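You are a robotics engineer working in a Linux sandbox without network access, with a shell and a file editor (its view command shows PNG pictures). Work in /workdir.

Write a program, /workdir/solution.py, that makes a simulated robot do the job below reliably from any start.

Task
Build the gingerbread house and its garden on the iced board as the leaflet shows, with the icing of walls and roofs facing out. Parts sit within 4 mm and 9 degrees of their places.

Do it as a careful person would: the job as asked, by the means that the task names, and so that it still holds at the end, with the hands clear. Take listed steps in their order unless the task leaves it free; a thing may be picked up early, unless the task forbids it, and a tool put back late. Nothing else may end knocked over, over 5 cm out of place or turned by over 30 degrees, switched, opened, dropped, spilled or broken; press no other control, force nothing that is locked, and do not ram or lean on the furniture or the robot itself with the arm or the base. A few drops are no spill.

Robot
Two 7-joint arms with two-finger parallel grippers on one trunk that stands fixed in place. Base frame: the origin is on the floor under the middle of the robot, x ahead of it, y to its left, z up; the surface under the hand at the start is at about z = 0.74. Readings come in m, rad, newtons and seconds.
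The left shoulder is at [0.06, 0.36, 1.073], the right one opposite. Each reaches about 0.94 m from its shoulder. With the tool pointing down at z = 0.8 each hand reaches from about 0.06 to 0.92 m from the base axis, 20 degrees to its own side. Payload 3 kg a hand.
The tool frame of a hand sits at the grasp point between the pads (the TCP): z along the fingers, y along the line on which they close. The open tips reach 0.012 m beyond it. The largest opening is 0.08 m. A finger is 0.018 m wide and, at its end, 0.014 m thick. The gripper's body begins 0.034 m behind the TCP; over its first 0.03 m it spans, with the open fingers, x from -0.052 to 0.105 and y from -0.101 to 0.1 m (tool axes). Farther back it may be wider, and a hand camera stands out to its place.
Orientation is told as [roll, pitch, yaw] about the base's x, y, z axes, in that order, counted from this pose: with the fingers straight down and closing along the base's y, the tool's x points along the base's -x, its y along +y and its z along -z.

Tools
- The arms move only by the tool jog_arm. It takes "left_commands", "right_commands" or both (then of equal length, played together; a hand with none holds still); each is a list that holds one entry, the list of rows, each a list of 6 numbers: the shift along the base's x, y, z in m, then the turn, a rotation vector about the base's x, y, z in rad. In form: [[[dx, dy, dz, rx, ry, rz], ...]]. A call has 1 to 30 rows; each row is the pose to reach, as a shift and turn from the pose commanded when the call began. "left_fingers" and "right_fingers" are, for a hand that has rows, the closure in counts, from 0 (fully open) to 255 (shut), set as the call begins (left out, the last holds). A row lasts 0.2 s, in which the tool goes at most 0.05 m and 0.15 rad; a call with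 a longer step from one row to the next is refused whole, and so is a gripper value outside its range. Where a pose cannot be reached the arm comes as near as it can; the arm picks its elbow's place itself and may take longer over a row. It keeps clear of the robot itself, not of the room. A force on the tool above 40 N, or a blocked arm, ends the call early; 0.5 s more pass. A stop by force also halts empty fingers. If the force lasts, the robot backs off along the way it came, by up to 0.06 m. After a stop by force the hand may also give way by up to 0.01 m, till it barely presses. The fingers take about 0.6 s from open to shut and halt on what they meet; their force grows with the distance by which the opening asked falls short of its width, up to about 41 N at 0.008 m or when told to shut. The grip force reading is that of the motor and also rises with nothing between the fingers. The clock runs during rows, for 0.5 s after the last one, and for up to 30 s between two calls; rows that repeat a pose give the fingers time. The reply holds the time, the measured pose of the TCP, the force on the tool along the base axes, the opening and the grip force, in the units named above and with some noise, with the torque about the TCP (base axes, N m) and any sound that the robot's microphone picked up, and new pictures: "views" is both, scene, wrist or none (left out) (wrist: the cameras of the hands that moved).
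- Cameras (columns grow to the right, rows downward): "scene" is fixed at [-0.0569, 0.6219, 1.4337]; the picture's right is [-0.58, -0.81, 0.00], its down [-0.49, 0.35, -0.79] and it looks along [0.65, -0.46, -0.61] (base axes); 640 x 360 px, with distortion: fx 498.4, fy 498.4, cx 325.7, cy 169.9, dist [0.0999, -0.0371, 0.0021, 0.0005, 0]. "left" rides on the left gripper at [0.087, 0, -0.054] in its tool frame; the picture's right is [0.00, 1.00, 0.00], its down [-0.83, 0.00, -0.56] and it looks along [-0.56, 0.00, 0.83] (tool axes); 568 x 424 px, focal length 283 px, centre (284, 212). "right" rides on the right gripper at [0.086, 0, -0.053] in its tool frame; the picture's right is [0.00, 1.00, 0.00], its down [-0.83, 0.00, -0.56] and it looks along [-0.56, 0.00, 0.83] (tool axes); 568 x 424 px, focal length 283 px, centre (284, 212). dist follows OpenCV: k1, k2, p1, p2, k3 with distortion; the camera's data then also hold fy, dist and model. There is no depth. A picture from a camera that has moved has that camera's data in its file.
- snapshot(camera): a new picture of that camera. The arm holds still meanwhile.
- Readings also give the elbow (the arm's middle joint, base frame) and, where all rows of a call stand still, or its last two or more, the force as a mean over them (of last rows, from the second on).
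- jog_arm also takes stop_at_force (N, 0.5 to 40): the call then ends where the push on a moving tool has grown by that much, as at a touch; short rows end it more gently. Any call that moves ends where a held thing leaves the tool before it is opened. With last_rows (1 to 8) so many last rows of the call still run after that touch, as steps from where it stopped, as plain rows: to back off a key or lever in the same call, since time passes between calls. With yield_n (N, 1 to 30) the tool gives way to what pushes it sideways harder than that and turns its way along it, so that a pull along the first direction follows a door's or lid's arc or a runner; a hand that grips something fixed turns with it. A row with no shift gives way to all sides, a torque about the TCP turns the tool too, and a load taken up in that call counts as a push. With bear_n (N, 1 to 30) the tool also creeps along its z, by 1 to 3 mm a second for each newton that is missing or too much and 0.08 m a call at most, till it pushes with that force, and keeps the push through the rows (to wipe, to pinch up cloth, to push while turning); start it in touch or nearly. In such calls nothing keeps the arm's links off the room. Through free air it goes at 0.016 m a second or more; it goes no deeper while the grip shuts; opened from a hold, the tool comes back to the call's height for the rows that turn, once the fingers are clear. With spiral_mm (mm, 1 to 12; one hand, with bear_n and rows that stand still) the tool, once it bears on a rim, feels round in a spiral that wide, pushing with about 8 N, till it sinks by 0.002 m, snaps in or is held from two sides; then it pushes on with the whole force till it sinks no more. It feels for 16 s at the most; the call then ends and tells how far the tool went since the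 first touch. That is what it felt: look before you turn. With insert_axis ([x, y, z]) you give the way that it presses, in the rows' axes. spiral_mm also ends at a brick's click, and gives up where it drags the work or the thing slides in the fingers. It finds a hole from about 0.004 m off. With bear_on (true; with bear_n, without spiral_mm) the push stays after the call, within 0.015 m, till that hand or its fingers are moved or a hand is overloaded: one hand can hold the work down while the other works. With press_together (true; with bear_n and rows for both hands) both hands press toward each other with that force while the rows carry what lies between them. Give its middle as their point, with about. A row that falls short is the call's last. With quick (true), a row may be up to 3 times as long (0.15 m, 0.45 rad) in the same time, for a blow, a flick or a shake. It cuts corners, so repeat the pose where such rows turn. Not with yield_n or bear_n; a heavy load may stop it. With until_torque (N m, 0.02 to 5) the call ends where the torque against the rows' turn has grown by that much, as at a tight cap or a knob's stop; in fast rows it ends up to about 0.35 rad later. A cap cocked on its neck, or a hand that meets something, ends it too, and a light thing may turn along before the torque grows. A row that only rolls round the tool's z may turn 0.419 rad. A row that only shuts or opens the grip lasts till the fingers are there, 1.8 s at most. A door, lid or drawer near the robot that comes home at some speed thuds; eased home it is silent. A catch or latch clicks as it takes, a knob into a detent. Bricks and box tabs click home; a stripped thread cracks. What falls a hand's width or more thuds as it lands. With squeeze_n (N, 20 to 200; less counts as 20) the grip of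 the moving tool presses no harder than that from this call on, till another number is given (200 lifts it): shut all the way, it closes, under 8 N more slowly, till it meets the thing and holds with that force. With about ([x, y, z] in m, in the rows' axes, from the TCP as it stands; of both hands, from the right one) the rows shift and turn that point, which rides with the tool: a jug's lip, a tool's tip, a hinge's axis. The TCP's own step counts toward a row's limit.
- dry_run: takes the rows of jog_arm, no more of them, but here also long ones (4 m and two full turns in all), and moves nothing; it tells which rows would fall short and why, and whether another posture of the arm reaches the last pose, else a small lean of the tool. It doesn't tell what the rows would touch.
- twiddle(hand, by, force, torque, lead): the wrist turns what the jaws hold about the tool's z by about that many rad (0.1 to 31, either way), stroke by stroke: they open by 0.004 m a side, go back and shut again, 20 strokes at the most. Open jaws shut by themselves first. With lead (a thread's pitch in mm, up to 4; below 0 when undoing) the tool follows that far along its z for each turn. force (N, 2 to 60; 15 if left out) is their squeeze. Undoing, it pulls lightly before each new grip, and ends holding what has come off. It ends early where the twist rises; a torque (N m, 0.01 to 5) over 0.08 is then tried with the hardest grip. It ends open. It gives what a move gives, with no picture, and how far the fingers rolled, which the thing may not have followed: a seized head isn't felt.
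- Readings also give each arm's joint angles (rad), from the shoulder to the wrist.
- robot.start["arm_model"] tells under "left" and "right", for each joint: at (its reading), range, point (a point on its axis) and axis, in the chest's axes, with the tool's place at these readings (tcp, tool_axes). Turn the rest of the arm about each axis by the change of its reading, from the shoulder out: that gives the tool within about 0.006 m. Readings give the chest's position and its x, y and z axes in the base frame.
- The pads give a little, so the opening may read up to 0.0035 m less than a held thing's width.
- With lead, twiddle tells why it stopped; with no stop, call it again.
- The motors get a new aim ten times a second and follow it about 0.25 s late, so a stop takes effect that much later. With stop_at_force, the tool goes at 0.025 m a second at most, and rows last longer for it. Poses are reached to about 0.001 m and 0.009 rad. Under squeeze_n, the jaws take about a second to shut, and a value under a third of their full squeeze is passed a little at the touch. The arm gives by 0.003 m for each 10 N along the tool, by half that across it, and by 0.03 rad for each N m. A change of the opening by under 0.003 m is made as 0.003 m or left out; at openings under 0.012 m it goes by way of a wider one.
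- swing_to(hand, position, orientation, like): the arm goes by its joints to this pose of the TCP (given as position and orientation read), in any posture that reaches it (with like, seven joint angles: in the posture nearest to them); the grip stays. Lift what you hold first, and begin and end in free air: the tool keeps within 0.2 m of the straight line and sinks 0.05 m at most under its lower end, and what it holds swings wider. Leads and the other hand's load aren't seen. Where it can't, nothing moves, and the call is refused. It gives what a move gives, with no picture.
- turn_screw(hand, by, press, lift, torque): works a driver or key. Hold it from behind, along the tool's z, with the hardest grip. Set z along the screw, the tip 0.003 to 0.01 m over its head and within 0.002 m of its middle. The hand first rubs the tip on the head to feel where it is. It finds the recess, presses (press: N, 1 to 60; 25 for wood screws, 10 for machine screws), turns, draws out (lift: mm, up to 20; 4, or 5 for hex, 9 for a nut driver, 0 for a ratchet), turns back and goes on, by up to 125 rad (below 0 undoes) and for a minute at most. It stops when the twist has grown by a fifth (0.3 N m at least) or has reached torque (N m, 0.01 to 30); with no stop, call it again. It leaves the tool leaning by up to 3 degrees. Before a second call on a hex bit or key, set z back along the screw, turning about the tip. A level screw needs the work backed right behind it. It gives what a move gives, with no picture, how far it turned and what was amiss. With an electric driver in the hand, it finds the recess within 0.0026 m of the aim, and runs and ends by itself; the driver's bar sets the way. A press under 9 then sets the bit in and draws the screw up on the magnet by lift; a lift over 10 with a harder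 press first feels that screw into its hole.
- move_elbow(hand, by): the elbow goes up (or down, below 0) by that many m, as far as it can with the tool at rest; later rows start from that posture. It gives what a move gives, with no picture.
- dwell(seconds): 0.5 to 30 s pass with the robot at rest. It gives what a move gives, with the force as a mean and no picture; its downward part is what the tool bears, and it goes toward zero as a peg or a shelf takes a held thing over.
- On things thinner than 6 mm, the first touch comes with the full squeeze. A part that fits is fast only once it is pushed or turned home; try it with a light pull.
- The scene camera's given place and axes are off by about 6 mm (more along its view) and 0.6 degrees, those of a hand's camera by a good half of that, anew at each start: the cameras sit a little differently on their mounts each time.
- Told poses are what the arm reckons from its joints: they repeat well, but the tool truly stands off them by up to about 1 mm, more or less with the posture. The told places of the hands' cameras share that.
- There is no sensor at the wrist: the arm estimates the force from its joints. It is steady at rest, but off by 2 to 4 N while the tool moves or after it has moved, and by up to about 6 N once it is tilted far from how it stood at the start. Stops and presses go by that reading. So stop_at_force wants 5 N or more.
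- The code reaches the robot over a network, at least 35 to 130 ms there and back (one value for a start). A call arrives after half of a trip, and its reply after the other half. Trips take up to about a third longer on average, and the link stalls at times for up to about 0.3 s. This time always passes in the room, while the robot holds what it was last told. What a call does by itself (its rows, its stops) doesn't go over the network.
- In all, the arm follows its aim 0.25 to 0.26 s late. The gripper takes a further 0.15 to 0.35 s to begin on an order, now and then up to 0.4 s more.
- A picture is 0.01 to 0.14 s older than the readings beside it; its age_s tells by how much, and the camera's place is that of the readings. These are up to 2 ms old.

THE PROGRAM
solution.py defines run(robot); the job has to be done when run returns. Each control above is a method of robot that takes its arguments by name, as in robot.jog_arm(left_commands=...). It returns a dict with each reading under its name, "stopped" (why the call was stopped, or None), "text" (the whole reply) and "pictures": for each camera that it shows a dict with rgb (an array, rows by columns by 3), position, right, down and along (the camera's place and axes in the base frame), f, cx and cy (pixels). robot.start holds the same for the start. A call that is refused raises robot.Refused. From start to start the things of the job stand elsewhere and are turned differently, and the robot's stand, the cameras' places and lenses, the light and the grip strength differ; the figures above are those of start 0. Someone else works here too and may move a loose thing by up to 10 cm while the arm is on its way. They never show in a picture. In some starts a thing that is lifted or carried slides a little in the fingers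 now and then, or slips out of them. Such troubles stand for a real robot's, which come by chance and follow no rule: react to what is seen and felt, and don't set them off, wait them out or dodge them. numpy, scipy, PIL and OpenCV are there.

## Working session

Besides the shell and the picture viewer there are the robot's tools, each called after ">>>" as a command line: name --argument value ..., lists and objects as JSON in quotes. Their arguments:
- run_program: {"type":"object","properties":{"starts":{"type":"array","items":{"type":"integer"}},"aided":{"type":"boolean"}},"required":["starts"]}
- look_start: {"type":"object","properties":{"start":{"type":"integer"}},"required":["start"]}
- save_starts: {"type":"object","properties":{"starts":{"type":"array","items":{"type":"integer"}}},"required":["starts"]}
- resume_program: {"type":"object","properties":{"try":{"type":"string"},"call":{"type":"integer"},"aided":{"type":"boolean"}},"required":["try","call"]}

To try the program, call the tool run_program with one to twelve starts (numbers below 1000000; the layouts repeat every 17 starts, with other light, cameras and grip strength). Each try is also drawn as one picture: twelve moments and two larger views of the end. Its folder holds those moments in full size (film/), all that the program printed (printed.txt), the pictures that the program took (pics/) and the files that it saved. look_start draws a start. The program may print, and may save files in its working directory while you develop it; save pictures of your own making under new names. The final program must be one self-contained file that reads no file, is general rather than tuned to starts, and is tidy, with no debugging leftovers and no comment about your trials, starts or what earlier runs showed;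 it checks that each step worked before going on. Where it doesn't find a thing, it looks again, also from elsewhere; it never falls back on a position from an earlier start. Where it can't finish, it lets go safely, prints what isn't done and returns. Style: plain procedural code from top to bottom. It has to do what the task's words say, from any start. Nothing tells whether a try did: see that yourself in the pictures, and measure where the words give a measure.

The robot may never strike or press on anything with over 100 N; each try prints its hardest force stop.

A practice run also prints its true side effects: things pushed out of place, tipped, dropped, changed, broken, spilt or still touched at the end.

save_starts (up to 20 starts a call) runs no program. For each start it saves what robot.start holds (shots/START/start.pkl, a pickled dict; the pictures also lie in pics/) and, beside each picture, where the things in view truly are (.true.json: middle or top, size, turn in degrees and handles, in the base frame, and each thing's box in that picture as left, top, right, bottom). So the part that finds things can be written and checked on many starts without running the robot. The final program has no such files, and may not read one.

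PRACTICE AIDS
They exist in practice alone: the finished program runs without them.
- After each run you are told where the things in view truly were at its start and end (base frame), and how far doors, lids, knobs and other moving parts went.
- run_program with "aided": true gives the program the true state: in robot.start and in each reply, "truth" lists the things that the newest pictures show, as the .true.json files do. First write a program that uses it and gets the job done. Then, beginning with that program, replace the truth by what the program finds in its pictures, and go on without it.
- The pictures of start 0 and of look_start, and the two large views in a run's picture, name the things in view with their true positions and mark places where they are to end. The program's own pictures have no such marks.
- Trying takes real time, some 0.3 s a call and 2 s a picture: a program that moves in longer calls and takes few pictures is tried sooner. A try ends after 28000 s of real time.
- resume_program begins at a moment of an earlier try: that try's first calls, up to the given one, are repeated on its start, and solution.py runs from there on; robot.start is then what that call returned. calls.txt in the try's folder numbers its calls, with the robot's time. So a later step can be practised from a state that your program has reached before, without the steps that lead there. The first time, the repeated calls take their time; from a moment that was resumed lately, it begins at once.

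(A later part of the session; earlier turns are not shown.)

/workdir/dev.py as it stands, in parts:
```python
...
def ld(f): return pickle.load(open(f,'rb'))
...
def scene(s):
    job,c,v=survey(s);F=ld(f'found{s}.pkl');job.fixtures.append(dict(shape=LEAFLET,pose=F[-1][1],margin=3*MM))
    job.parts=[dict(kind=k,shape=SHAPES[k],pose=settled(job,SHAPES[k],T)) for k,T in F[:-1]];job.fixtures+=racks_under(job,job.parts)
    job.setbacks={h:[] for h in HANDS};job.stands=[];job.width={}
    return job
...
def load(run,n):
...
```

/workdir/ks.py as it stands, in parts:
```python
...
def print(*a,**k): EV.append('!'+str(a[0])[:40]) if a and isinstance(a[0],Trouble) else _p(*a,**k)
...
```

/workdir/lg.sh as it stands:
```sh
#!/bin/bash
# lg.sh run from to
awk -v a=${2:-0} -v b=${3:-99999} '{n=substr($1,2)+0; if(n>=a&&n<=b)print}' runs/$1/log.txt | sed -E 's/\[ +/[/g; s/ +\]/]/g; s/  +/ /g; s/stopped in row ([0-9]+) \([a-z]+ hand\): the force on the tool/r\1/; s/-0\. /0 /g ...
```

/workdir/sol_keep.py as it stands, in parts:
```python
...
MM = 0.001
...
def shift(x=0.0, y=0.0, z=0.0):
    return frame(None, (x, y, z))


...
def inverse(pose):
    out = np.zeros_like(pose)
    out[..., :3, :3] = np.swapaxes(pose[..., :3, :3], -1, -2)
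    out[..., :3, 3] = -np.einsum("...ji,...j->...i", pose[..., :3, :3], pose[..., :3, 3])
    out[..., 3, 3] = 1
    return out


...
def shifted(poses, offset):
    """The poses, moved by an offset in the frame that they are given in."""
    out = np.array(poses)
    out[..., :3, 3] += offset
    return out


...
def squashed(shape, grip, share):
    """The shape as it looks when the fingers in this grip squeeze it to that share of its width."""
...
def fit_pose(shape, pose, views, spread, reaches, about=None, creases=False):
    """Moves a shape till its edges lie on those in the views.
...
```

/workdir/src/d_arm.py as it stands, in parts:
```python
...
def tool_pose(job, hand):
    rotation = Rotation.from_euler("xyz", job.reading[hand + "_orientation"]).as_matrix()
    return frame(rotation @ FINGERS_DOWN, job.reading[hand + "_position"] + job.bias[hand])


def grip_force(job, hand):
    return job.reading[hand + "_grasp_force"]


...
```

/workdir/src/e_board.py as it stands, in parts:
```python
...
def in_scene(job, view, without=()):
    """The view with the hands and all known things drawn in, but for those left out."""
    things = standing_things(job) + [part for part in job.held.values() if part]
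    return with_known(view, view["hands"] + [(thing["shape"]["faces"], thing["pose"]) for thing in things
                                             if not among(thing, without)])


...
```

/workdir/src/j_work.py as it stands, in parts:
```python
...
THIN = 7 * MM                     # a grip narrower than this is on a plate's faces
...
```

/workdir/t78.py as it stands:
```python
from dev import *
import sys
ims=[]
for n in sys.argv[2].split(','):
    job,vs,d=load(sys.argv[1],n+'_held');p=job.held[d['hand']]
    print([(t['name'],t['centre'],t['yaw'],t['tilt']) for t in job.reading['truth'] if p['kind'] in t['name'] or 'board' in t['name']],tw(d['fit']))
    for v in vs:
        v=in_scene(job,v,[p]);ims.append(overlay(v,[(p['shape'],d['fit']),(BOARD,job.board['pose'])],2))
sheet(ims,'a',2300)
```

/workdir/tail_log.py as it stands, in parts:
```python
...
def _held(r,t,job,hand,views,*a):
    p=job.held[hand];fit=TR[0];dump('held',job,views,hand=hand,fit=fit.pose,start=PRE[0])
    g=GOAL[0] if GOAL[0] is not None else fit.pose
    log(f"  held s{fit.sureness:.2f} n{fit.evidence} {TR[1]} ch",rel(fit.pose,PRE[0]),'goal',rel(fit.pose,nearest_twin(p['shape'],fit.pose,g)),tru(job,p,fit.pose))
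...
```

View /workdir/pics/a.png

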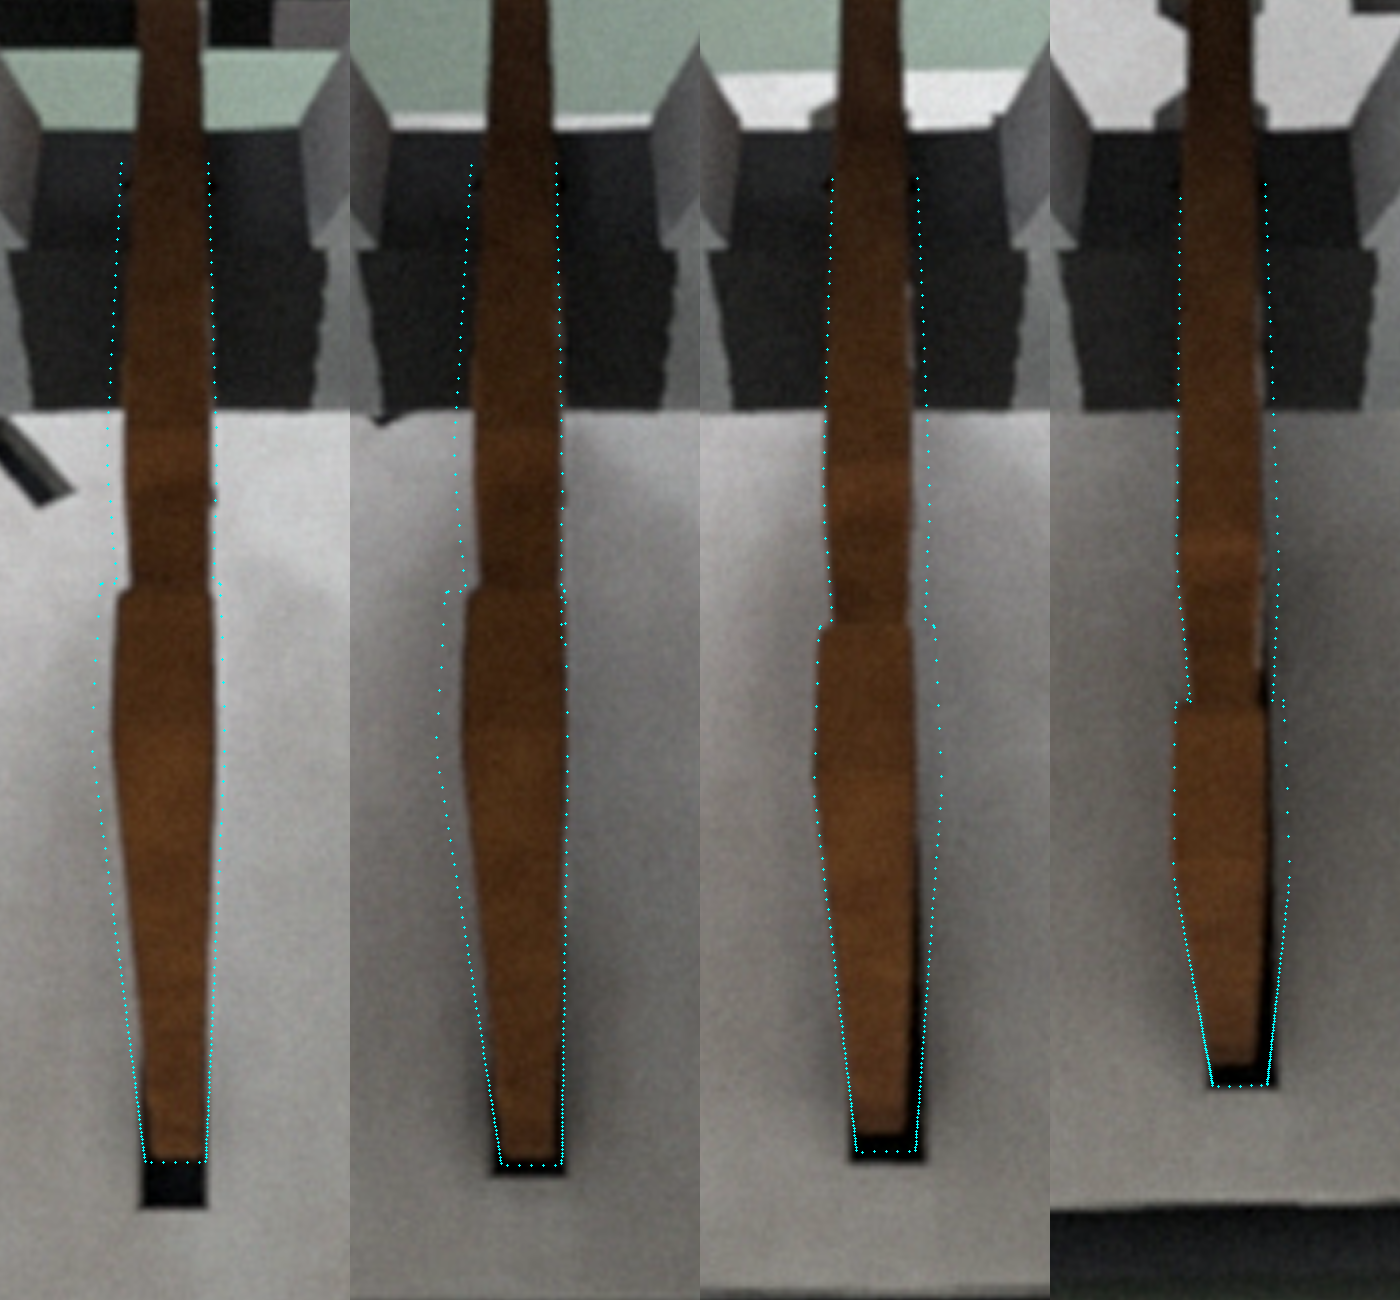

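```bash
cd /workdir && export OMP_NUM_THREADS=1 OPENBLAS_NUM_THREADS=1 && grep -n "def squashed" -A14 src/*.py; grep -n "def judged_fit" -B1 -A50 src/f_search.py; python - <<'E'
import json,glob
for t in json.load(open(glob.glob('/workdir/shots/0/pics/*scene.true.json')[0]))['things'][:16]: print(t['name'],t.get('size'))
E
cat > t80.py <<'E'
from dev import *
import sys,os
for run in sys.argv[1:]:
  last=None
  for f in sorted(glob.glob(f'runs/{run}/d*_held.pkl')):
    d=ld(f);h=d['hand'];k=d['parts'][d['held'][h][0]][0]
    if d['width'][h]>THIN or d['held'][h][0]==last: continue
    last=d['held'][h][0]
    job,vs,d=load(run,os.path.basename(f)[1:-4]);p=job.held[h];v=in_scene(job,vs[0],[p]);tl=shifted(tool_pose(job,h),job.sag[h]);out=[]
    for q in (.7,.75,.8,.85,.9,.95,1,1.05):
        sh=squashed(p['shape'],inverse(job.in_hand[h]),q);r=max((fit_pose(sh,d['fit']@shift(y=y*MM),[v],np.array([.3*MM,.5*MM,.3*MM,.005,.005,.005]),(3,2,2,2),tl) for y in(-.5,0,.5)),key=lambda r:r[1]);out.append(r[1])
    print(run[4:],os.path.basename(f)[1:5],k[:12].ljust(12),h[0],f"o{job.reading[h+'_opening']*1e3:.1f} F{grip_force(job,h):.0f} n{r[2]}",np.round(out,2))
E
timeout 500 python t80.py 037_start163 037_start152 029_start136 027_start130 2>&1 | tail -50
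```

```text
src/a_geometry.py:258:def squashed(shape, grip, share):
src/a_geometry.py-259-    """The shape as it looks when the fingers in this grip squeeze it to that share of its width."""
src/a_geometry.py-260-    solids = []
src/a_geometry.py-261-    for solid in shape["solids"]:
src/a_geometry.py-262-        local = inverse(solid["place"]) @ grip
src/a_geometry.py-263-        line, centre = local[:3, 1], local[:3, 3]
src/a_geometry.py-264-        rings = [ring - (1 - share) * np.outer((ring - centre[::2]) @ line[::2], line[::2]) for ring in solid["rings"]]
src/a_geometry.py-265-        ends = [y - (1 - share) * (y - centre[1]) * line[1] ** 2 for y in (solid["low"][1], solid["high"][1])]
src/a_geometry.py-266-        solids.append(prism([ring / MM for ring in rings], *np.array(ends) / MM, solid["colour"], solid["place"],
src/a_geometry.py-267-                            solid["taper"]))
src/a_geometry.py-268-    return shape | make_shape(solids)
src/a_geometry.py-269-
src/a_geometry.py-270-
src/a_geometry.py-271-def is_round(shape):
src/a_geometry.py-272-    return len(shape["twins"]) > 2
144-
145:def judged_fit(shape, pose, views, spread, reaches, credit=0.7, **options):
146-    """A fit, with how sure it is by edges and colours, and its merit against other fits in the same views."""
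147-    pose, share, evidence = fit_pose(shape, pose, views, spread, reaches, **options)
148-    score, seen = colour_score(shape, pose[None], views, 600, credit)
149-    colour = step_up(score[0] / (seen[0] + 0.01), -0.4, 0.3)
150-    return SimpleNamespace(pose=pose, sureness=share * colour, colour=colour, views=views, evidence=evidence,
151-                           merit=share * colour * max(score[0], 0.01) * shape["surface"][:, 6].sum())
152-
153-
154-def tracked_fit(job, shape, pose, views, spread, about, tries):
155-    """Fits a part that has most likely stayed at the pose. A fit farther off, by about spread, has to be clearly better."""
156-    stayed = judged_fit(shape, pose, views, np.minimum(spread, np.repeat([0.25 * MM, 0.003], 3)), (2.5, 2, 2),
157-                        about=about, creases=True)
158-    fits = []
159-    enough = (0.88, 0.75, 0.75, 0.75, SURE)
160-    while len(fits) < tries and max(fit.sureness for fit in fits + [stayed]) < enough[min(len(fits), 4)]:
161-        start = about @ from_twist(job.random.normal(size=6) * spread * min(len(fits) / 6, 1.5)) @ inverse(about) @ pose
162-        fits.append(judged_fit(shape, start, views, spread, (9, 7, 5, 4, 3, 2, 2, 2), about=about, creases=True))
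163-    moved = max(fits, key=lambda fit: fit.sureness * fit.merit, default=stayed)
164-    more = moved.merit > stayed.merit and moved.sureness * moved.evidence > stayed.sureness * stayed.evidence
165-    return moved if more and moved.sureness > stayed.sureness + 0.08 else stayed
166-
167-
168-def is_doubtful(fit):
169-    """Whether the views speak against a fit. Few edges may stand out where a part is seen against its like."""
170-    return fit.sureness < 0.3 if fit.evidence > 40 else fit.colour < 0.4
171-
172-
173-def settled(job, shape, pose):
174-    """The pose of a resting part, set level and onto the floor under it where it is nearly so."""
175-    middle = carry(pose, shape["middle"])
176-    axis = np.abs(pose[2, :3]).argmax()
177-    level = turn(*np.cross(pose[:3, axis] * np.sign(pose[2, axis]), UP))
178-    level = shift(*middle) @ level @ shift(*-middle) @ pose
179-    if np.linalg.norm(carry(level, shape["corners"]) - carry(pose, shape["corners"]), axis=1).max() > 2.5 * MM:
180-        return pose
181-    floors = job.table + np.array([0, BOARD_HEIGHT - SLOT_DEPTH, BOARD_HEIGHT] + [RACK_FLOOR] * shape["plate"])
182-    fall = min(floors - lowest_corner(shape, level[None])[0], key=abs)
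183-    return shifted(level, fall * UP * (abs(fall) < 2 * MM))
184-
185-
186-def intrusion(job, shape, pose, without):
187-    """The share of the shape's skin that would lie inside the table or inside other things."""
188-    skin, middle = carry(pose, shape["skin"][::2]), carry(pose, shape["middle"])
189-    inside = skin[:, 2] < job.table - 2.5 * MM
190-    for thing in standing_things(job):
191-        reach = shape["radius"] + thing["shape"]["radius"]
192-        if not among(thing, without) and np.linalg.norm(middle_of(thing) - middle) < reach:
193-            inside |= distance_from(thing["shape"], thing["pose"], skin) < -2 * MM
194-    return inside.mean()
195-
gingerbread side wall [0.116, 0.007, 0.074]
gingerbread side wall [0.116, 0.007, 0.074]
gingerbread door gable [0.127, 0.007, 0.103]
gingerbread window gable [0.127, 0.007, 0.103]
gingerbread roof [0.062, 0.125, 0.02]
gingerbread roof [0.062, 0.125, 0.02]
gingerbread ridge [0.12, 0.007, 0.038]
gingerbread chimney [0.028, 0.024, 0.04]
gingerbread door [0.025, 0.007, 0.05]
tall fir foot [0.058, 0.007, 0.087]
tall fir tip [0.058, 0.007, 0.092]
short fir foot [0.05, 0.007, 0.065]
short fir tip [0.05, 0.007, 0.066]
gingerbread fence [0.074, 0.007, 0.04]
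gingerbread fence [0.074, 0.007, 0.04]
gumdrop [0.018, 0.018, 0.025]
start163 0171 side wall    l o4.9 F21 n201 [0.57 0.8  0.91 0.91 0.64 0.61 0.57 0.52]
start163 0551 side wall    r o4.9 F20 n165 [0.56 0.88 0.75 0.74 0.74 0.66 0.44 0.49]
start163 0667 window gable r o4.9 F17 n88 [0.32 0.47 0.55 0.58 0.54 0.6  0.58 0.4 ]
start163 0890 side wall    r o3.8 F18 n48 [0.84 0.73 0.64 0.57 0.58 0.58 0.57 0.57]
start163 0958 side wall    l o4.9 F22 n202 [0.49 0.57 0.92 0.92 0.85 0.58 0.57 0.52]
start163 1029 window gable r o5.3 F22 n33 [0.79 0.59 0.93 0.9  0.87 0.78 0.6  0.58]
start152 0087 side wall    l o5.8 F18 n201 [0.52 0.51 0.7  0.84 0.85 0.83 0.75 0.54]
start152 0173 side wall    r o5.3 F18 n181 [0.47 0.49 0.64 0.93 0.93 0.82 0.71 0.63]
start152 0280 window gable l o6.2 F22 n183 [0.38 0.37 0.42 0.42 0.62 0.75 0.68 0.68]
start152 0404 door gable   r o6.1 F18 n78 [0.32 0.34 0.37 0.44 0.57 0.89 0.88 0.87]
```

```bash
cd /workdir && export OMP_NUM_THREADS=1 OPENBLAS_NUM_THREADS=1 && ls runs | tail -32 | tr '\n' ' '; cat > t80.py <<'E'
from dev import *
import sys,os
R=[]
for run in sys.argv[1:]:
  last=None
  for f in sorted(glob.glob(f'runs/{run}/d*_held.pkl')):
    d=ld(f);h=d['hand'];k=d['parts'][d['held'][h][0]][0]
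    if d['width'][h]>THIN or d['held'][h][0]==last: continue
    last=d['held'][h][0]
    job,vs,d=load(run,os.path.basename(f)[1:-4]);p=job.held[h];v=in_scene(job,vs[0],[p]);tl=shifted(tool_pose(job,h),job.sag[h]);out=[];Q=np.arange(.6,1.16,.05)
    for q in Q:
        sh=squashed(p['shape'],inverse(job.in_hand[h]),q);r=max((fit_pose(sh,d['fit']@shift(y=y*MM),[v],np.array([.3*MM,.5*MM,.3*MM,.005,.005,.005]),(3,2,2,2),tl) for y in(-.5,.5)),key=lambda r:r[1]);out.append(r[1])
    out=np.array(out);w=np.maximum(out-out.max()+.12,0)
    if r[2]>70 and out.max()>.75: R.append((job.reading[h+'_opening']*1e3,6*(w@Q)/w.sum(),grip_force(job,h)));print(run[4:],k[:12].ljust(12),h[0],np.round(R[-1],1),r[2],round(out.max(),2),flush=True)
R=np.array(R);print((R[:,1]-R[:,0]).mean(),(R[:,1]-R[:,0]).std(),R[:,1].mean(),R[:,1].std())
E
timeout 550 python t80.py $(ls runs | grep -E "^(025|029)_") 2>&1 | tail -70
```

```text
024_start125 025_start127 025_start131 025_start132 025_start133 025_start135 025_start136 026_start135 027_start138 027_start139 027_start141 027_start143 027_start145 027_start151 028_start145 029_start137 029_start138 029_start139 029_start140 029_start141 029_start145 030_start139 031_start139 032_start139 033_start139 034_start139 035_start139 036_start139 037_start152 037_start155 037_start158 037_start163 start133 ridge        l [ 6.1  6.4 21.7] 74 0.87
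start133 tall fir foo l [ 6.4  6.4 22.3] 119 0.93
start133 short fir fo r [ 6.2  6.3 21.6] 126 0.89
start133 fence        r [ 6.2  6.3 22. ] 90 0.94
start133 fence        l [ 6.   6.  21.6] 147 0.94
start135 side wall    l [ 6.6  6.1 21.5] 294 0.94
start135 side wall    r [ 6.3  6.2 21. ] 256 0.91
start135 window gable r [ 6.6  6.6 20.9] 131 0.9
start135 door gable   l [ 6.6  6.5 21.3] 83 0.94
start135 tall fir foo l [ 6.3  6.1 21.2] 139 0.88
start135 short fir fo r [ 6.   6.  20.9] 125 0.86
start135 fence        r [ 6.5  6.3 21.4] 151 0.88
start135 fence        r [ 6.2  6.1 20.9] 140 0.91
start136 side wall    l [ 6.4  6.4 24.7] 200 0.93
start136 side wall    r [ 5.8  5.2 21. ] 272 0.92
start136 window gable r [ 6.6  6.2 27. ] 219 0.96
start136 door gable   l [ 5.9  5.8 21.4] 88 0.83
start136 tall fir foo l [ 6.1  6.  21.2] 142 0.92
start136 short fir fo r [ 5.4  5.2 17.4] 124 0.79
start136 fence        r [ 6.1  6.  23.5] 98 0.94
start136 fence        r [ 6.2  5.9 20.8] 132 0.9
start137 side wall    l [ 5.2  5.3 16. ] 300 0.97
start137 side wall    r [ 5.6  5.5 15.8] 258 0.97
start137 window gable r [ 6.3  6.4 25.5] 162 0.95
start137 door gable   l [ 6.3  6.1 24.4] 294 0.93
start137 door         r [ 5.9  6.  16.9] 84 0.85
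start137 ridge        l [ 5.2  4.8 15.2] 77 0.88
start137 tall fir foo l [ 5.9  5.9 17. ] 181 0.91
start137 short fir fo r [ 5.9  6.  17. ] 126 0.89
start137 fence        r [ 5.6  5.2 16.4] 135 0.92
start137 fence        r [ 5.6  5.2 16.1] 153 0.95
start138 side wall    l [ 6.1  5.6 25. ] 221 0.93
start138 side wall    r [ 6.1  6.2 25.4] 288 0.95
start138 window gable r [ 5.9  6.  17.4] 141 0.95
start138 door gable   l [ 6.1  5.9 24.4] 86 0.84
start138 tall fir foo l [ 6.1  6.1 17.1] 129 0.88
start138 short fir fo r [ 5.7  5.7 16.4] 87 0.89
start138 fence        r [ 6.3  6.1 25.7] 134 0.96
start138 fence        r [ 6.5  6.5 26.1] 99 0.94
start139 side wall    l [ 4.6  4.6 17.3] 145 0.96
start139 side wall    r [ 4.8  4.6 18.5] 257 0.97
start139 door gable   l [ 5.8  5.8 21.7] 115 0.9
start139 door         r [ 5.   4.9 20.8] 83 0.86
start139 tall fir foo l [ 5.3  5.5 19.5] 130 0.9
start139 short fir fo r [ 6.1  5.7 27. ] 109 0.85
start140 side wall    l [ 5.5  5.6 22.9] 258 0.96
start140 side wall    r [ 4.7  4.9 18. ] 258 0.96
start140 window gable r [ 5.3  5.4 18.8] 150 0.95
start140 door gable   l [ 5.3  5.3 21. ] 85 0.82
start140 door         l [ 6.1  6.  19.1] 104 0.95
start140 tall fir foo l [ 5.9  5.8 20. ] 118 0.9
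start140 short fir fo r [ 6.7  6.5 19.5] 112 0.95
start140 fence        l [ 5.7  5.6 19.6] 97 0.94
start140 fence        r [ 6.1  6.1 25.5] 97 0.85
start141 side wall    l [ 5.8  5.8 19.4] 209 0.97
start141 side wall    r [ 6.1  6.2 20.9] 177 0.96
start141 window gable r [ 6.1  6.1 20. ] 105 0.95
start141 door gable   l [ 5.4  5.4 19.4] 86 0.88
start141 door         r [ 5.8  5.7 20.9] 96 0.88
start141 tall fir foo l [ 5.8  5.7 20.4] 152 0.93
start141 short fir fo r [ 5.8  5.6 20. ] 122 0.9
start141 fence        r [ 6.1  5.9 21.4] 133 0.87
start141 fence        r [ 6.4  6.2 21.2] 97 0.92
start145 side wall    l [ 5.7  5.4 20.7] 291 0.95
start145 window gable r [ 5.4  5.2 20.3] 131 0.96
start145 door gable   l [ 6.5  6.  20.4] 171 0.9
start145 door         l [ 5.4  5.3 20.6] 101 0.84
start145 tall fir foo l [ 4.9  4.3 18.2] 219 0.9
start145 fence        l [ 5.7  5.2 20.6] 113 0.93
-0.0975925056149923 0.18229742339570856 5.911318385474117 0.47246822102659036
```

```bash
cd /workdir && ./lg.sh 037_start163 500 1300 165 | grep -vE "watch|opening|END|try without|PLAN .* None" | awk '/ held |STOP/{c++; if(c<=5)print; next}{c=0;print}' | head -110
```

```text
[500 724s] held s0.78 n544 stay/2 ch [-0.1 -0.3 0.][0. 0 -0.1] goal [3.3 0.5 7.1][0 -0.1 -0.1] TRUE[-1.6 -1.8 1.3] y180 tilt1
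[501 725s] TROUBLE the side wall does not go in s0.78 n544
[505 729s] held s0.83 n587 stay/2 ch [-0.5 0.3 0.4][0.1 0.1 -0.] goal [1.7 0.5 13.1][0.1 0.7 -0.2] TRUE[-0.6 -1.7 1.3] y180 tilt2
[514 747s] NEAR [0.61 0.03 0.75] 0s missing [] 0
[514 747s] STEP left wall
[514 747s] PLAN side wall 0s l w6 p[0 1 62] z[-0.28 0.02 -0.96] c0.0 > l w6 p[0 1 62] z[0.28 -0.02 -0.96] c2.5 g8.0 s0.0 GOAL
[521 758s] held s0.83 n647 MOVED from 0.68/2 ch [-0.5 0.2 1.9][0.1 0. -0.2] goal [-1.6 0.1 29.8][0.4 0.2 0.] TRUE[0.1 -1.1 0.6] y-180 tilt1
[525 762s] held s0.79 n581 stay/2 ch [0.3 -0.1 -0.9][-0.2 -0.1 0.1] goal [-0.5 0.1 10.9][0.2 0.1 0.2] TRUE[-0.9 -1.2 0.5] y-180 tilt1
[528 766s] held s0.83 n455 stay/2 ch [-0.1 -0.3 -0.2][0. -0.1 0.] goal [-0.2 0.2 0.6][0.1 0. 0.1] TRUE[-0.2 -1.4 0.7] y180 tilt1
[532 772s] PLACED side wall s0.71 n749 stay/2 [-0.3 -0.7 0.][0. -0.1 0.1] TRUE[-1.1 -0.6 0.3] y180 tilt0
[532 772s] STEP right wall
[532 772s] PLAN side wall 3s r w6 p[16 0 66] z[0 0.5 -0.87] c0.6 g7.9 s0.0 > r w6 p[16 0 66] z[-0.5 0 -0.87] c0.7 g8.0 s0.0 GOAL
[540 795s] grip s0.87 c1.0 n50 MOVED from 0.70/2 [1.4 -0.8 0.1][0. -1.5 -0.2] TRUE[-0.8 0.5 0.3] y-90 tilt0
[551 812s] held s0.62 n508 MOVED from 0.51/14 ch [1.6 -1.6 -0.4][-0.9 -1.1 -0.2] goal [1.6 -1.6 28.2][-1. -0.8 -0.1] TRUE[-1.5 -0.3 0.2] y0 tilt0
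[555 817s] held s0.70 n537 MOVED from 0.56/5 ch [-2.7 0.4 -2.5][0 1.7 0.2] goal [-2.4 0.6 8.8][0. 1.7 0.] TRUE[-0.1 0.1 2.6] y0 tilt1
[559 821s] held s0.70 n526 MOVED from 0.58/5 ch [2.7 -0.8 0.8][-0.1 -1.2 -0.2] goal [1.8 -1. 12.2][-0.2 -0.8 -0.1] TRUE[-1.7 0.6 2.2] y0 tilt1
[563 825s] held s0.67 n536 stay/5 ch [0. -0.1 -0.1][0 0 0.3] goal [0.5 -0.8 11.2][0.1 0.1 0.2] TRUE[-2. 0.5 2.2] y0 tilt1
[566 829s] held s0.67 n447 MOVED from 0.51/5 ch [-2.2 0.5 1.1][-0.1 1.2 -0.] goal [-1.1 0.1 4.6][0 1.6 0.] TRUE[-1.3 -0.4 1.8] y0 tilt3
[597 864s] PLACED side wall s0.63 n638 MOVED from 0.24/5 [0.6 1.5 0.][0. -0.1 0.1] TRUE[-1. -0.8 0.3] y0 tilt0
[597 864s] STEP rear gable
[597 864s] PLAN window gable 4s r w6 p[-1 0 84] z[0 0.26 -0.97] c0.1 g8.0 s0.0 > r w6 p[-1 0 84] z[0 -0.26 -0.97] c0.1 g8.0 s0.0 GOAL
[602 879s] grip s0.00 c1.0 n0 stay/7 [-0.1 -0.1 0.1][0. -0.1 0.1] TRUE[0. -0.4 0.7] y-90 tilt0
[609 890s] INJECT window gable [-0.03 0.06 0.04]
[613 896s] fell [('gingerbread window gable', [0.675, -0.224, 0.792], -92.0, 0)]
[615 902s] TROUBLE the window gable slipped out of the right hand s0.00 n0
[647 966s] search window gable s0.83 [675.8 -223.3 739.4][0.5 -0.5 -91.7]
[647 966s] NEAR [0.62 -0.08 0.78] 7s missing [] 0
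[647 966s] STEP rear gable
[647 966s] PLAN window gable 3s r w6 p[1 0 84] z[-0.01 -0.26 -0.97] c0.1 g8.0 s0.0 > r w6 p[1 0 84] z[0 0.26 -0.97] c0.3 g8.0 s0.0 GOAL
[655 994s] grip s0.72 c1.0 n312 stay/5 [-0.1 -0.1 -0.1][0.1 0.1 0.] TRUE[-0.2 -0.6 1.] y-92 tilt0
[667 1017s] held s0.07 n533 stay/5 ch [-0.2 -31.5 -5.9][-18.4 -0.1 0.1] goal [0.8 -32.3 80.9][-18.4 0. 0.3] TRUE[-0.3 15.7 -15.6] y91 tilt2
[671 1023s] held s0.90 n614 stay/1 ch [-0.2 -0.1 0.1][0 0.1 0.1] goal [0. 0.1 68.4][0.1 0.2 0.3] TRUE[-1.6 0.3 0.5] y90 tilt0
[672 1023s] STOP right r23 changed by as mu F [-0.7, 0.5, -0.8] at [0.6535, 0.003, 0.9057]
[675 1031s] held s0.84 n462 stay/2 ch [-0.2 0.2 -0.2][0. 0.1 0.] goal [-0.2 -0.3 31.4][0. 0.2 0.3] TRUE[-1.5 -0.3 0.5] y90 tilt1
[679 1036s] held s0.92 n572 stay/1 ch [0.2 -0.4 -0.][-0.1 0 -0.] goal [-1.6 -0.4 69.4][0. 0.1 -0.3] TRUE[-1. -0.3 0.5] y90 tilt0
[817 1257s] TROUBLE the window gable does not go in s0.73 n506
[822 1268s] held s0.81 n646 stay/2 ch [0.1 0.5 0.5][0.2 -0.2 -0.] goal [-0.7 -2.2 70.6][0.4 -0.1 0.] TRUE[-0.7 0 0.5] y90 tilt1
[831 1288s] REVIEW side wall [-1.6 -3.6 -0.2][-21.1 0.9 0.7] s0.03
[831 1288s] REVIEW side wall [0.5 -1.4 0.1][-21.1 0.4 0.9] s0.90
[831 1288s] NEAR [0.65 0. 0.76] 1s missing [] 0
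[831 1288s] STEP left wall
[831 1288s] PLAN window gable 0s r w6 p[0 0 112] z[0.29 0. -0.96] c0.0 > r w6 p[0 0 112] z[0. -0.29 -0.96] c0.1 g8.0 s0.0 GOAL
[837 1303s] TROUBLE the right hand finds no way s0.81 n783
[837 1303s] STEP left wall
[837 1303s] PLAN window gable 0s r w6 p[0 0 112] z[0.29 0. -0.96] c0.0 > r w6 p[0 0 112] z[0. -0.29 -0.96] c0.1 g8.0 s0.0 GOAL
[847 1328s] held s0.66 n495 stay/5 ch [0.4 0.2 -0.][0. -0.1 -0.1] goal [0.5 -0.2 28.7][-0.2 -0.5 -0.] TRUE[-0.3 -0.7 1.2] y-90 tilt1
[851 1332s] held s0.73 n395 stay/5 ch [0.4 -0.2 -0.][-0.1 -0.1 -0.1] goal [0.2 -0.2 11.2][-0.2 -0.6 -0.1] TRUE[-0.8 -0.7 0.7] y-90 tilt1
[855 1338s] held s0.66 n347 stay/5 ch [0.2 0.3 0.1][0.1 -0.1 -0.1] goal [-0.1 0.1 0.3][-0.1 0.1 0.2] TRUE[-0.1 -0.9 1.5] y-90 tilt0
[859 1343s] PLACED window gable s0.69 n380 stay/5 [-0.5 0.2 0.][0 0 0.2] TRUE[0.3 -0.9 0.8] y-90 tilt0
[859 1343s] STEP left wall
[859 1343s] PLAN side wall 7s r w6 p[0 0 61] z[-0.01 -0.16 -0.99] c1.2 g7.6 s1.1 > r w6 p[0 0 61] z[0. 0. -1.] c1.3 g5.2 s0.0 GOAL
[877 1381s] grip s0.77 c1.0 n219 stay/2 [-0.4 0.1 -0.3][0.1 -0.2 -0.2] TRUE[-0.2 -0.6 1.] y180 tilt21
[890 1410s] held s0.64 n351 MOVED from 0.12/5 ch [0.9 4. -11.1][3.5 0 0.1] goal [0.9 4.5 16.6][3.6 0.1 0.2] TRUE[-1.4 -2.2 -0.2] y90 tilt3
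[894 1414s] held s0.74 n305 MOVED from 0.61/5 ch [-0.1 -2. -0.8][-1.7 0. 0.2] goal [0.3 -0.9 9.7][-1.2 0.3 0.3] TRUE[-0.9 -2. 1.6] y90 tilt0
[898 1418s] held s0.67 n311 stay/5 ch [0.3 0.1 0.][0. 0 0.] goal [0.6 -0.5 10.6][0.1 0.1 0.4] TRUE[-1.2 -1.4 0.7] y90 tilt1
[902 1423s] held s0.67 n250 stay/5 ch [0.1 0. -0.1][0. 0. 0.1] goal [0.2 0 0.6][0.2 0.1 0.4] TRUE[-0.8 -1.9 1.7] y90 tilt1
[906 1428s] TROUBLE the side wall has not stayed where it was let go s0.00 n260
[938 1496s] REVIEW side wall lost s0.02
[938 1496s] REVIEW fence [2.4 0.9 0.4][0.3 -22.2 -0.1] s0.41
[938 1496s] REVIEW fence [0.2 -1.7 -0.3][-3.3 -18.5 -1.7] s0.79
[938 1496s] search side wall s0.56 [638.5 -300.8 752.7][-69.4 -69.5 69.2]
[938 1496s] NEAR [0.63 -0.3 0.76] 11s missing [] 0
[938 1496s] STEP left wall
[938 1496s] PLAN side wall 5s l w6 p[0 0 61] z[-0.02 0 -1.] c0.4 g8.0 s0.4 > l w6 p[0 0 61] z[0 0 -1.] c0.4 g8.0 s0.0 GOAL
[948 1539s] grip s0.74 c1.0 n291 MOVED from 0.50/5 [0.3 -0.4 -0.3][0 -1.5 -1.5] TRUE[-0.6 -0.1 1.3] y0 tilt21
[958 1562s] held s0.53 n425 stay/6 ch [0 -0.1 0.1][0.1 0 0.2] goal [0 -0.8 28.4][0.2 -0.2 0.3] TRUE[-1.3 -0.4 1.] y-180 tilt1
[962 1567s] held s0.68 n414 stay/5 ch [-0.2 0.1 -0.1][-0.1 0 -0.1] goal [-0.3 -0.5 10.9][0.1 -0.3 0.2] TRUE[-1. 0.2 0.5] y-180 tilt1
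[965 1571s] held s0.62 n296 stay/5 ch [0. -0.1 -0.][0 0 0.] goal [-0.1 -0.4 0.5][0.1 -0.3 0.2] TRUE[-1.2 0.2 0.8] y-180 tilt1
[969 1576s] PLACED side wall s0.81 n510 stay/2 [-0.2 -0.5 0.][0. -0.1 0.] TRUE[-1.1 0.2 0.3] y-180 tilt0
[969 1576s] STEP right wall
[969 1576s] TURN side wall 6s None
[969 1576s] ROUGH side wall 9s None
[969 1576s] PUSH side wall 13s ('right', 0.08, '[568.5 -409. 772.2][59.9 149.9 -38.]', array([0., 40., 0.]))
[1010 1700s] search side wall s0.68 [640.4 -268. 752.4][66.5 -70. -71.1]
[1010 1700s] NEAR [0.6 -0.26 0.76] 9s missing [] 0
[1010 1700s] STEP right wall
[1010 1700s] PLAN window gable 3s r w6 p[0 0 89] z[0. -0.71 -0.71] c0.3 g8.0 s0.0 > r w6 p[0 0 89] z[0. 0.71 -0.71] c0.7 g8.0 s0.0 GOAL
[1017 1735s] grip s0.44 c1.0 n4 MOVED from 0.00/7 [1.2 -1.5 -0.5][-0.1 -0.3 0.] TRUE[-0.7 0.5 1.3] y-90 tilt0
[1029 1760s] held s0.76 n327 stay/2 ch [0.5 -0.6 -0.1][-0.3 -0.2 0.2] goal [0.1 -0.4 28.1][-0.3 -0.2 0.4] TRUE[-0.4 0 0.9] y90 tilt0
[1033 1764s] held s0.82 n226 stay/2 ch [0.4 -0.1 0.1][0 -0.2 0.2] goal [0.4 0.6 11.5][0. 0 0.2] TRUE[0.2 -0.7 0.4] y90 tilt0
[1036 1768s] held s0.74 n222 stay/2 ch [0.2 0.1 -0.2][-0.1 -0.1 -0.] goal [0.5 0.2 0.9][0 -0.1 0.2] TRUE[-0.9 -0.3 1.] y90 tilt0
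[1040 1773s] TROUBLE the window gable has not stayed where it was let go s0.00 n215
[1074 1838s] REVIEW window gable lost s0.00
[1074 1838s] REVIEW ridge [0.7 -0.1 0.8][0.2 -20.5 0.2] s0.05
[1074 1838s] search window gable s0.70 [634.5 259.4 750.9][-52.7 -52.6 78.5]
[1074 1838s] NEAR [0.63 0.26 0.76] 9s missing [] 0
[1074 1838s] STEP right wall
[1074 1838s] PLAN fence 2s r w6 p[4 0 32] z[0.33 -0.5 -0.8] c0.7 g6.3 s0.0 > r w6 p[4 0 32] z[0. -0.5 -0.87] c0.9 g8.0 s0.0 GOAL
[1079 1872s] grip s0.74 c1.0 n22 MOVED from 0.63/5 [0.2 -0.8 -0.1][-0.4 -0.6 -0.3] TRUE[-1.2 0.4 0.6] y-90 tilt23
[1084 1882s] TROUBLE the fence slipped out of the right hand s0.74 n22
[1117 1955s] search fence None
[1117 1955s] search fence s0.13 [514.3 -396. 917.1][-84.9 -52.6 -42.4]
[1117 1955s] NEAR [0.56 -0.22 0.76] 5s missing ['fence'] 1
[1145 2008s] search fence None
[1145 2008s] search fence None
[1145 2008s] NEAR [0.51 -0.38 0.91] 7s missing ['fence'] 0
[1179 2064s] TABLE 1s missing [] 0
[1179 2064s] STEP right wall
[1179 2064s] PLAN side wall 5s r w74 p[52 -11 37] z[-0.02 -0.5 -0.87] c4.8 g0.6 s0.0 > MEET l w6 p[-19 0 71] z[-0.47 -0.82 -0.33] c1.6 g8.0 s0.0[0.46 0.09 0.87]
[1182 2076s] grip s0.78 c1.0 n356 MOVED from 0.56/2 [-0.4 -0.4 -2.8][0.5 0.5 -0.1] TRUE[0 -1.1 3.1] y88 tilt90
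[1184 2079s] STOP right r8 changed by as muc F [-1.2, 2.3, -0.8] at [0.6053, -0.2139, 0.7655]
[1188 2087s] TROUBLE the side wall slipped out of the right hand s0.78 n356
[1221 2156s] REVIEW short fir tip [-2. -3.8 1.][0 23.8 -0.8] s0.06
[1221 2156s] REVIEW short fir foot lost s0.02
[1221 2156s] search side wall s0.67 [660.2 -297.5 753.3][-18.4 119.5 -118.7]
[1221 2156s] search short fir foot s0.69 [629.5 -399.4 743.5][0.7 0.4 88.9]
[1221 2156s] NEAR [0.6 -0.27 0.76] 9s missing [] 0
[1221 2156s] STEP right wall
[1221 2156s] PLAN side wall 13s r w74 p[0 -5 37] z[0 0. -1.] c2.3 g1.9 s0.0 > MEET l w74 p[-50 -2 37] z[0.77 -0.04 -0.63] c1.1[0.45 -0.06 0.9]
[1224 2191s] grip s0.78 c1.0 n275 stay/2 [0.8 -1.1 -0.9][-0.2 0.3 -0.2] TRUE[-1.3 0.1 1.9] y-164 tilt90
```

```bash
cd /workdir && export OMP_NUM_THREADS=1 OPENBLAS_NUM_THREADS=1 && ./lg.sh 037_start163 671 735 150 | grep -E "held|STOP" | cut -c1-140 | sed -E 's/ch \[[^]]*\]\[[^]]*\]//'; python - <<'E'
from dev import *
for n in ('0597_placed','0667_held','0675_held','0700','0760','0817_tr'):
    try: job,vs,d=load('037_start163',n)
    except Exception: continue
    print(n,[(t['name'][12:],t['centre'],t['yaw'],t['tilt']) for t in job.reading['truth'] if 'wall' in t['name'] or 'window' in t['name']])
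E
python t78.py 037_start163 0675
```

```text
[671 1023s] held s0.90 n614 stay/1  goal [0. 0.1 68.4][0.1 0.2 0.3] TRUE[-1.6 0.3 0.5] y90 tilt0
[672 1023s] STOP right r23 changed by as mu F [-0.7, 0.5, -0.8] at [0.6535, 0.003, 0.9057]
[675 1031s] held s0.84 n462 stay/2  goal [-0.2 -0.3 31.4][0. 0.2 0.3] TRUE[-1.5 -0.3 0.5] y90 tilt1
[679 1036s] held s0.92 n572 stay/1  goal [-1.6 -0.4 69.4][0. 0.1 -0.3] TRUE[-1. -0.3 0.5] y90 tilt0
[680 1036s] STOP right r25 changed by as mu F [0.6, 0.4, -0.1] at [0.652, 0.0026, 0.9054]
[683 1045s] held s0.83 n460 stay/2  goal [-0.7 -0.4 30.1][-0.1 0.1 -0.3] TRUE[-0.9 -0.4 0.8] y90 tilt1
[686 1049s] held s0.87 n608 stay/2  goal [-0.6 -1.1 70.3][-0.1 0.1 0.1] TRUE[-1. 0.3 0.6] y90 tilt1
[689 1052s] held s0.89 n603 stay/1  goal [0.1 -0.5 69.3][-0.1 0. 0.] TRUE[-0.6 -0.3 0.6] y90 tilt1
[690 1052s] STOP right r24 changed by as mu F [-0.6, 0.2, -0.3] at [0.6532, 0.0031, 0.9049]
[693 1060s] held s0.80 n460 stay/2  goal [0.8 -0.4 30.2][-0.3 0. 0.1] TRUE[-1.3 -0.6 1.8] y90 tilt1
[697 1065s] held s0.91 n605 stay/1  goal [0.2 -0.3 69.][-0.3 0.1 0.] TRUE[-0.7 0.3 1.] y90 tilt1
[699 1066s] STOP right r25 changed by as mu F [-0.6, 0.2, 1.0] at [0.6529, 0.0054, 0.904]
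[702 1074s] held s0.83 n461 stay/2  goal [0 0.9 30.5][-0.6 0.1 0.1] TRUE[-0.6 -0.2 1.6] y90 tilt2
[707 1081s] held s0.88 n612 stay/2  goal [0 -1.5 69.4][0. 0.1 0.] TRUE[-0.6 -0.2 0.5] y90 tilt1
[708 1081s] STOP right r24 changed by as mu F [-0.1, 0.7, 1.2] at [0.6524, 0.0022, 0.9043]
[711 1089s] held s0.79 n457 stay/2  goal [-0.2 -2.4 30.][-0.1 0.1 0.1] TRUE[-1.4 -0.4 1.] y90 tilt1
[716 1095s] held s0.89 n613 stay/1  goal [-0.1 -0.4 69.2][-0.2 -0.3 -0.] TRUE[-1.1 0.5 0.8] y90 tilt1
[718 1096s] STOP right r26 changed by as mu F [-1.4, -0.6, 0.4] at [0.6526, 0.003, 0.9037]
[721 1105s] held s0.77 n457 stay/2  goal [0.1 -0.1 29.3][0. 0.1 0.1] TRUE[-0.6 0.5 1.6] y90 tilt1
[725 1110s] held s0.88 n601 stay/1  goal [-0.6 0.1 69.3][-0.2 0.1 0.1] TRUE[-0.9 0 0.7] y90 tilt1
[726 1110s] STOP right r24 changed by as mu F [0.3, 0.8, 0.1] at [0.6519, 0.0043, 0.9032]
[729 1118s] held s0.78 n457 stay/2  goal [0.4 0 30.3][-0.7 -0.3 -0.] TRUE[-0.6 -0.4 1.9] y90 tilt2
[732 1123s] held s0.83 n599 stay/2  goal [-0.2 0.3 71.8][-0.5 -0.1 0.] TRUE[-1.2 0.6 1.3] y90 tilt2
0597_placed [('side wall', [0.609, 0.032, 0.791], 180.0, 0), ('side wall', [0.61, -0.032, 0.791], 0.0, 0), ('window gable', [0.705, -0.245, 0.796], -90.0, 0)]
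0667_held [('side wall', [0.609, 0.032, 0.791], 180.0, 0), ('side wall', [0.61, -0.021, 0.789], 0.0, 21), ('window gable', [0.654, 0.001, 0.869], 91.0, 2)]
0675_held [('side wall', [0.61, 0.032, 0.791], -180.0, 0), ('side wall', [0.61, -0.021, 0.789], 0.0, 21), ('window gable', [0.652, 0.0, 0.845], 90.0, 1)]
0817_tr [('side wall', [0.61, 0.044, 0.789], 180.0, 21), ('side wall', [0.609, -0.022, 0.789], 0.0, 21), ('window gable', [0.652, -0.002, 0.885], 90.0, 1)]
[('gingerbread window gable', [0.652, 0.0, 0.845], 90.0, 1)] [653.3   0.3 793. ][ 0.3  0.2 90.3]
```

View /workdir/pics/a.png

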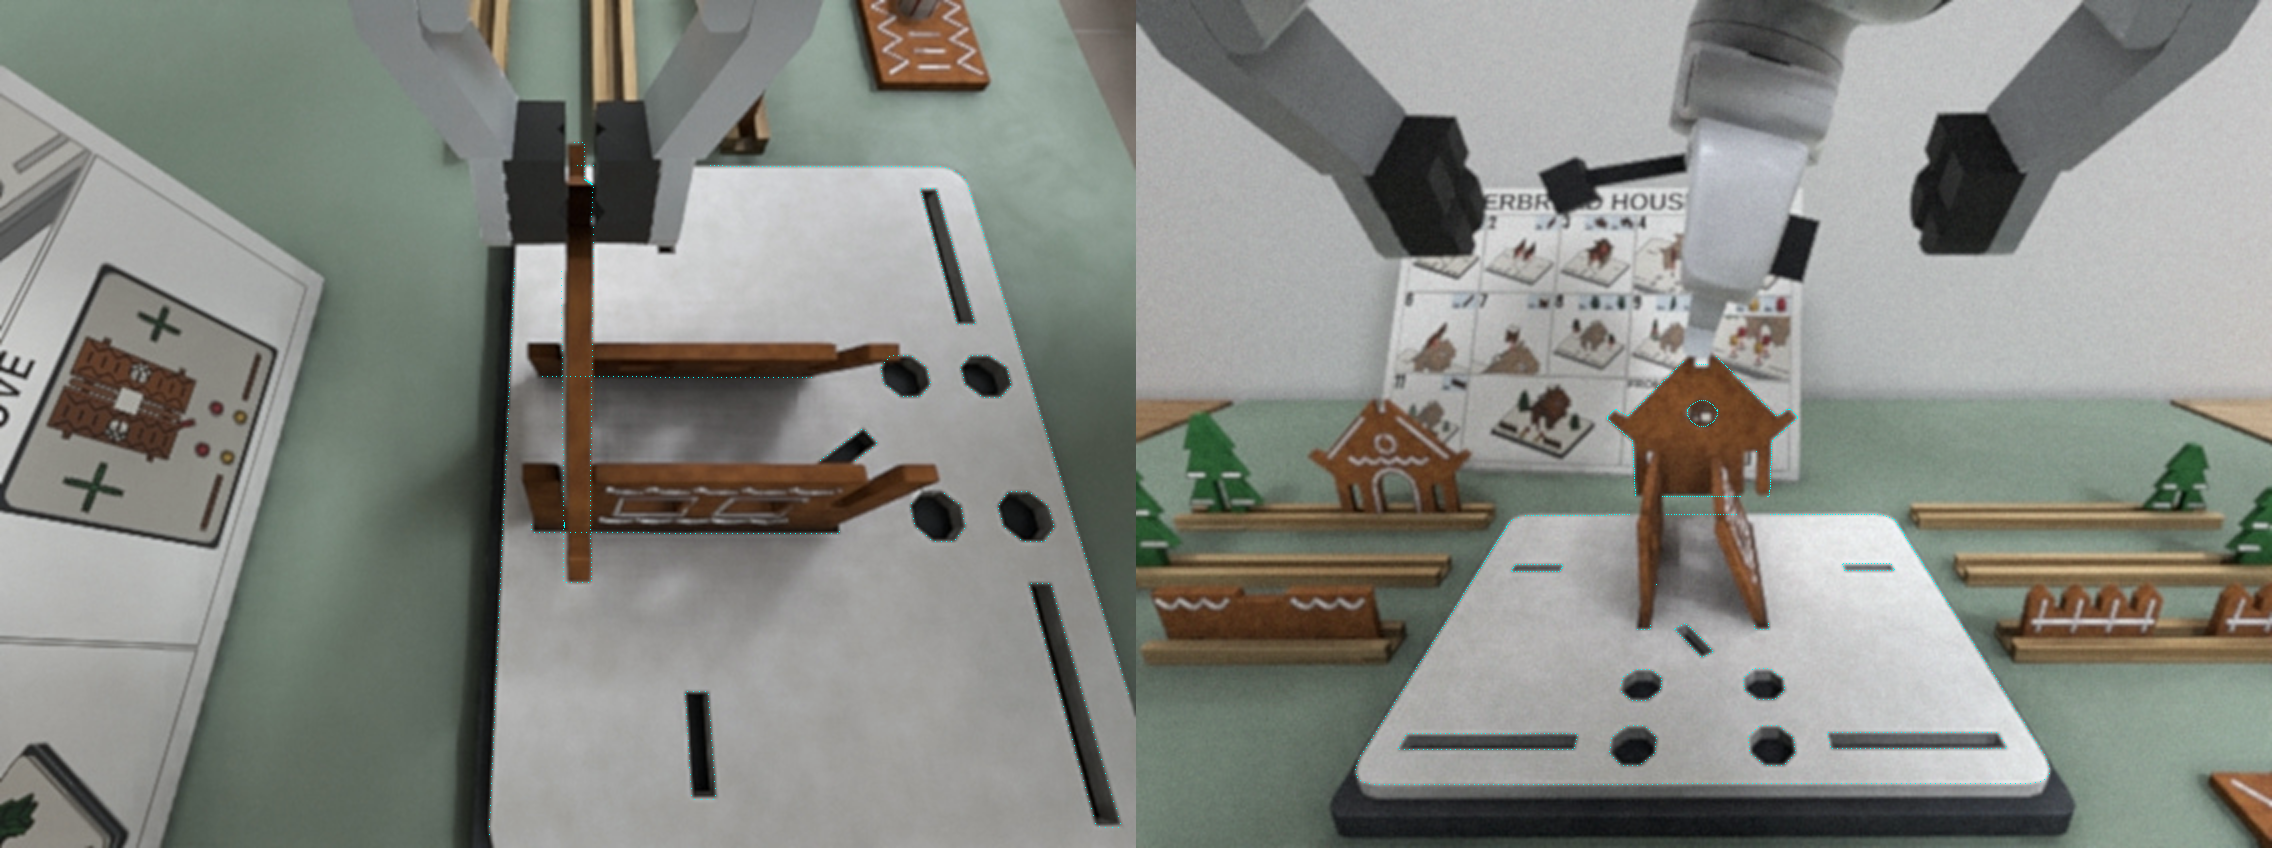

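```bash
cd /workdir && grep -h TROUBLE runs/02[1-9]_*/log.txt runs/037_*/log.txt | sed -E 's/^\[[0-9 s]+\] TROUBLE //; s/ s[0-9.]+ n[0-9]+$//; s/(left|right) hand/hand/; s/: .*//' | sort | uniq -c | sort -rn | head -50; ls -d runs/02[1-9]_* | wc -l; grep -H "has not stayed" runs/02[1-9]_*/log.txt | cut -c1-120
```

```text
     15 the hand finds no way
     12 the window gable slipped out of the hand
      6 the hand did not get hold of the window gable
      5 the side wall slipped out of the hand
      5 the door is not seen well in the hand
      4 the yellow gumdrop has slid too far in the hand
      4 the red gumdrop has slid too far in the hand
      4 the door slipped out of the hand
      3 the roof is not seen where it was
      3 the hand did not get hold of the short fir tip
      3 the hand did not get hold of the roof
      3 no chimney was found
      2 the yellow gumdrop is not seen where it was
      2 the side wall does not go in
      2 the fence slipped out of the hand
      2 the door gable slipped out of the hand
      2 the door does not go in
      1 the yellow gumdrop slipped out of the hand
      1 the window gable is stuck
      1 the window gable has swung in the hand
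      1 the window gable has not stayed where it was let go
      1 the window gable does not go in
      1 the tall fir tip slipped out of the hand
      1 the tall fir foot is not seen where it was
      1 the side wall has not stayed where it was let go
      1 the short fir tip is not seen well in the hand
      1 the short fir tip has slid in the hand
      1 the red gumdrop is not seen where it was
      1 the hand was stopped on its way
      1 the hand did not get hold of the tall fir tip
      1 the hand did not get hold of the side wall
      1 the fence is not seen where it was
      1 the chimney is not seen where it was
      1 no yellow gumdrop was found
      1 no way was found to move the tall fir foot
29
```

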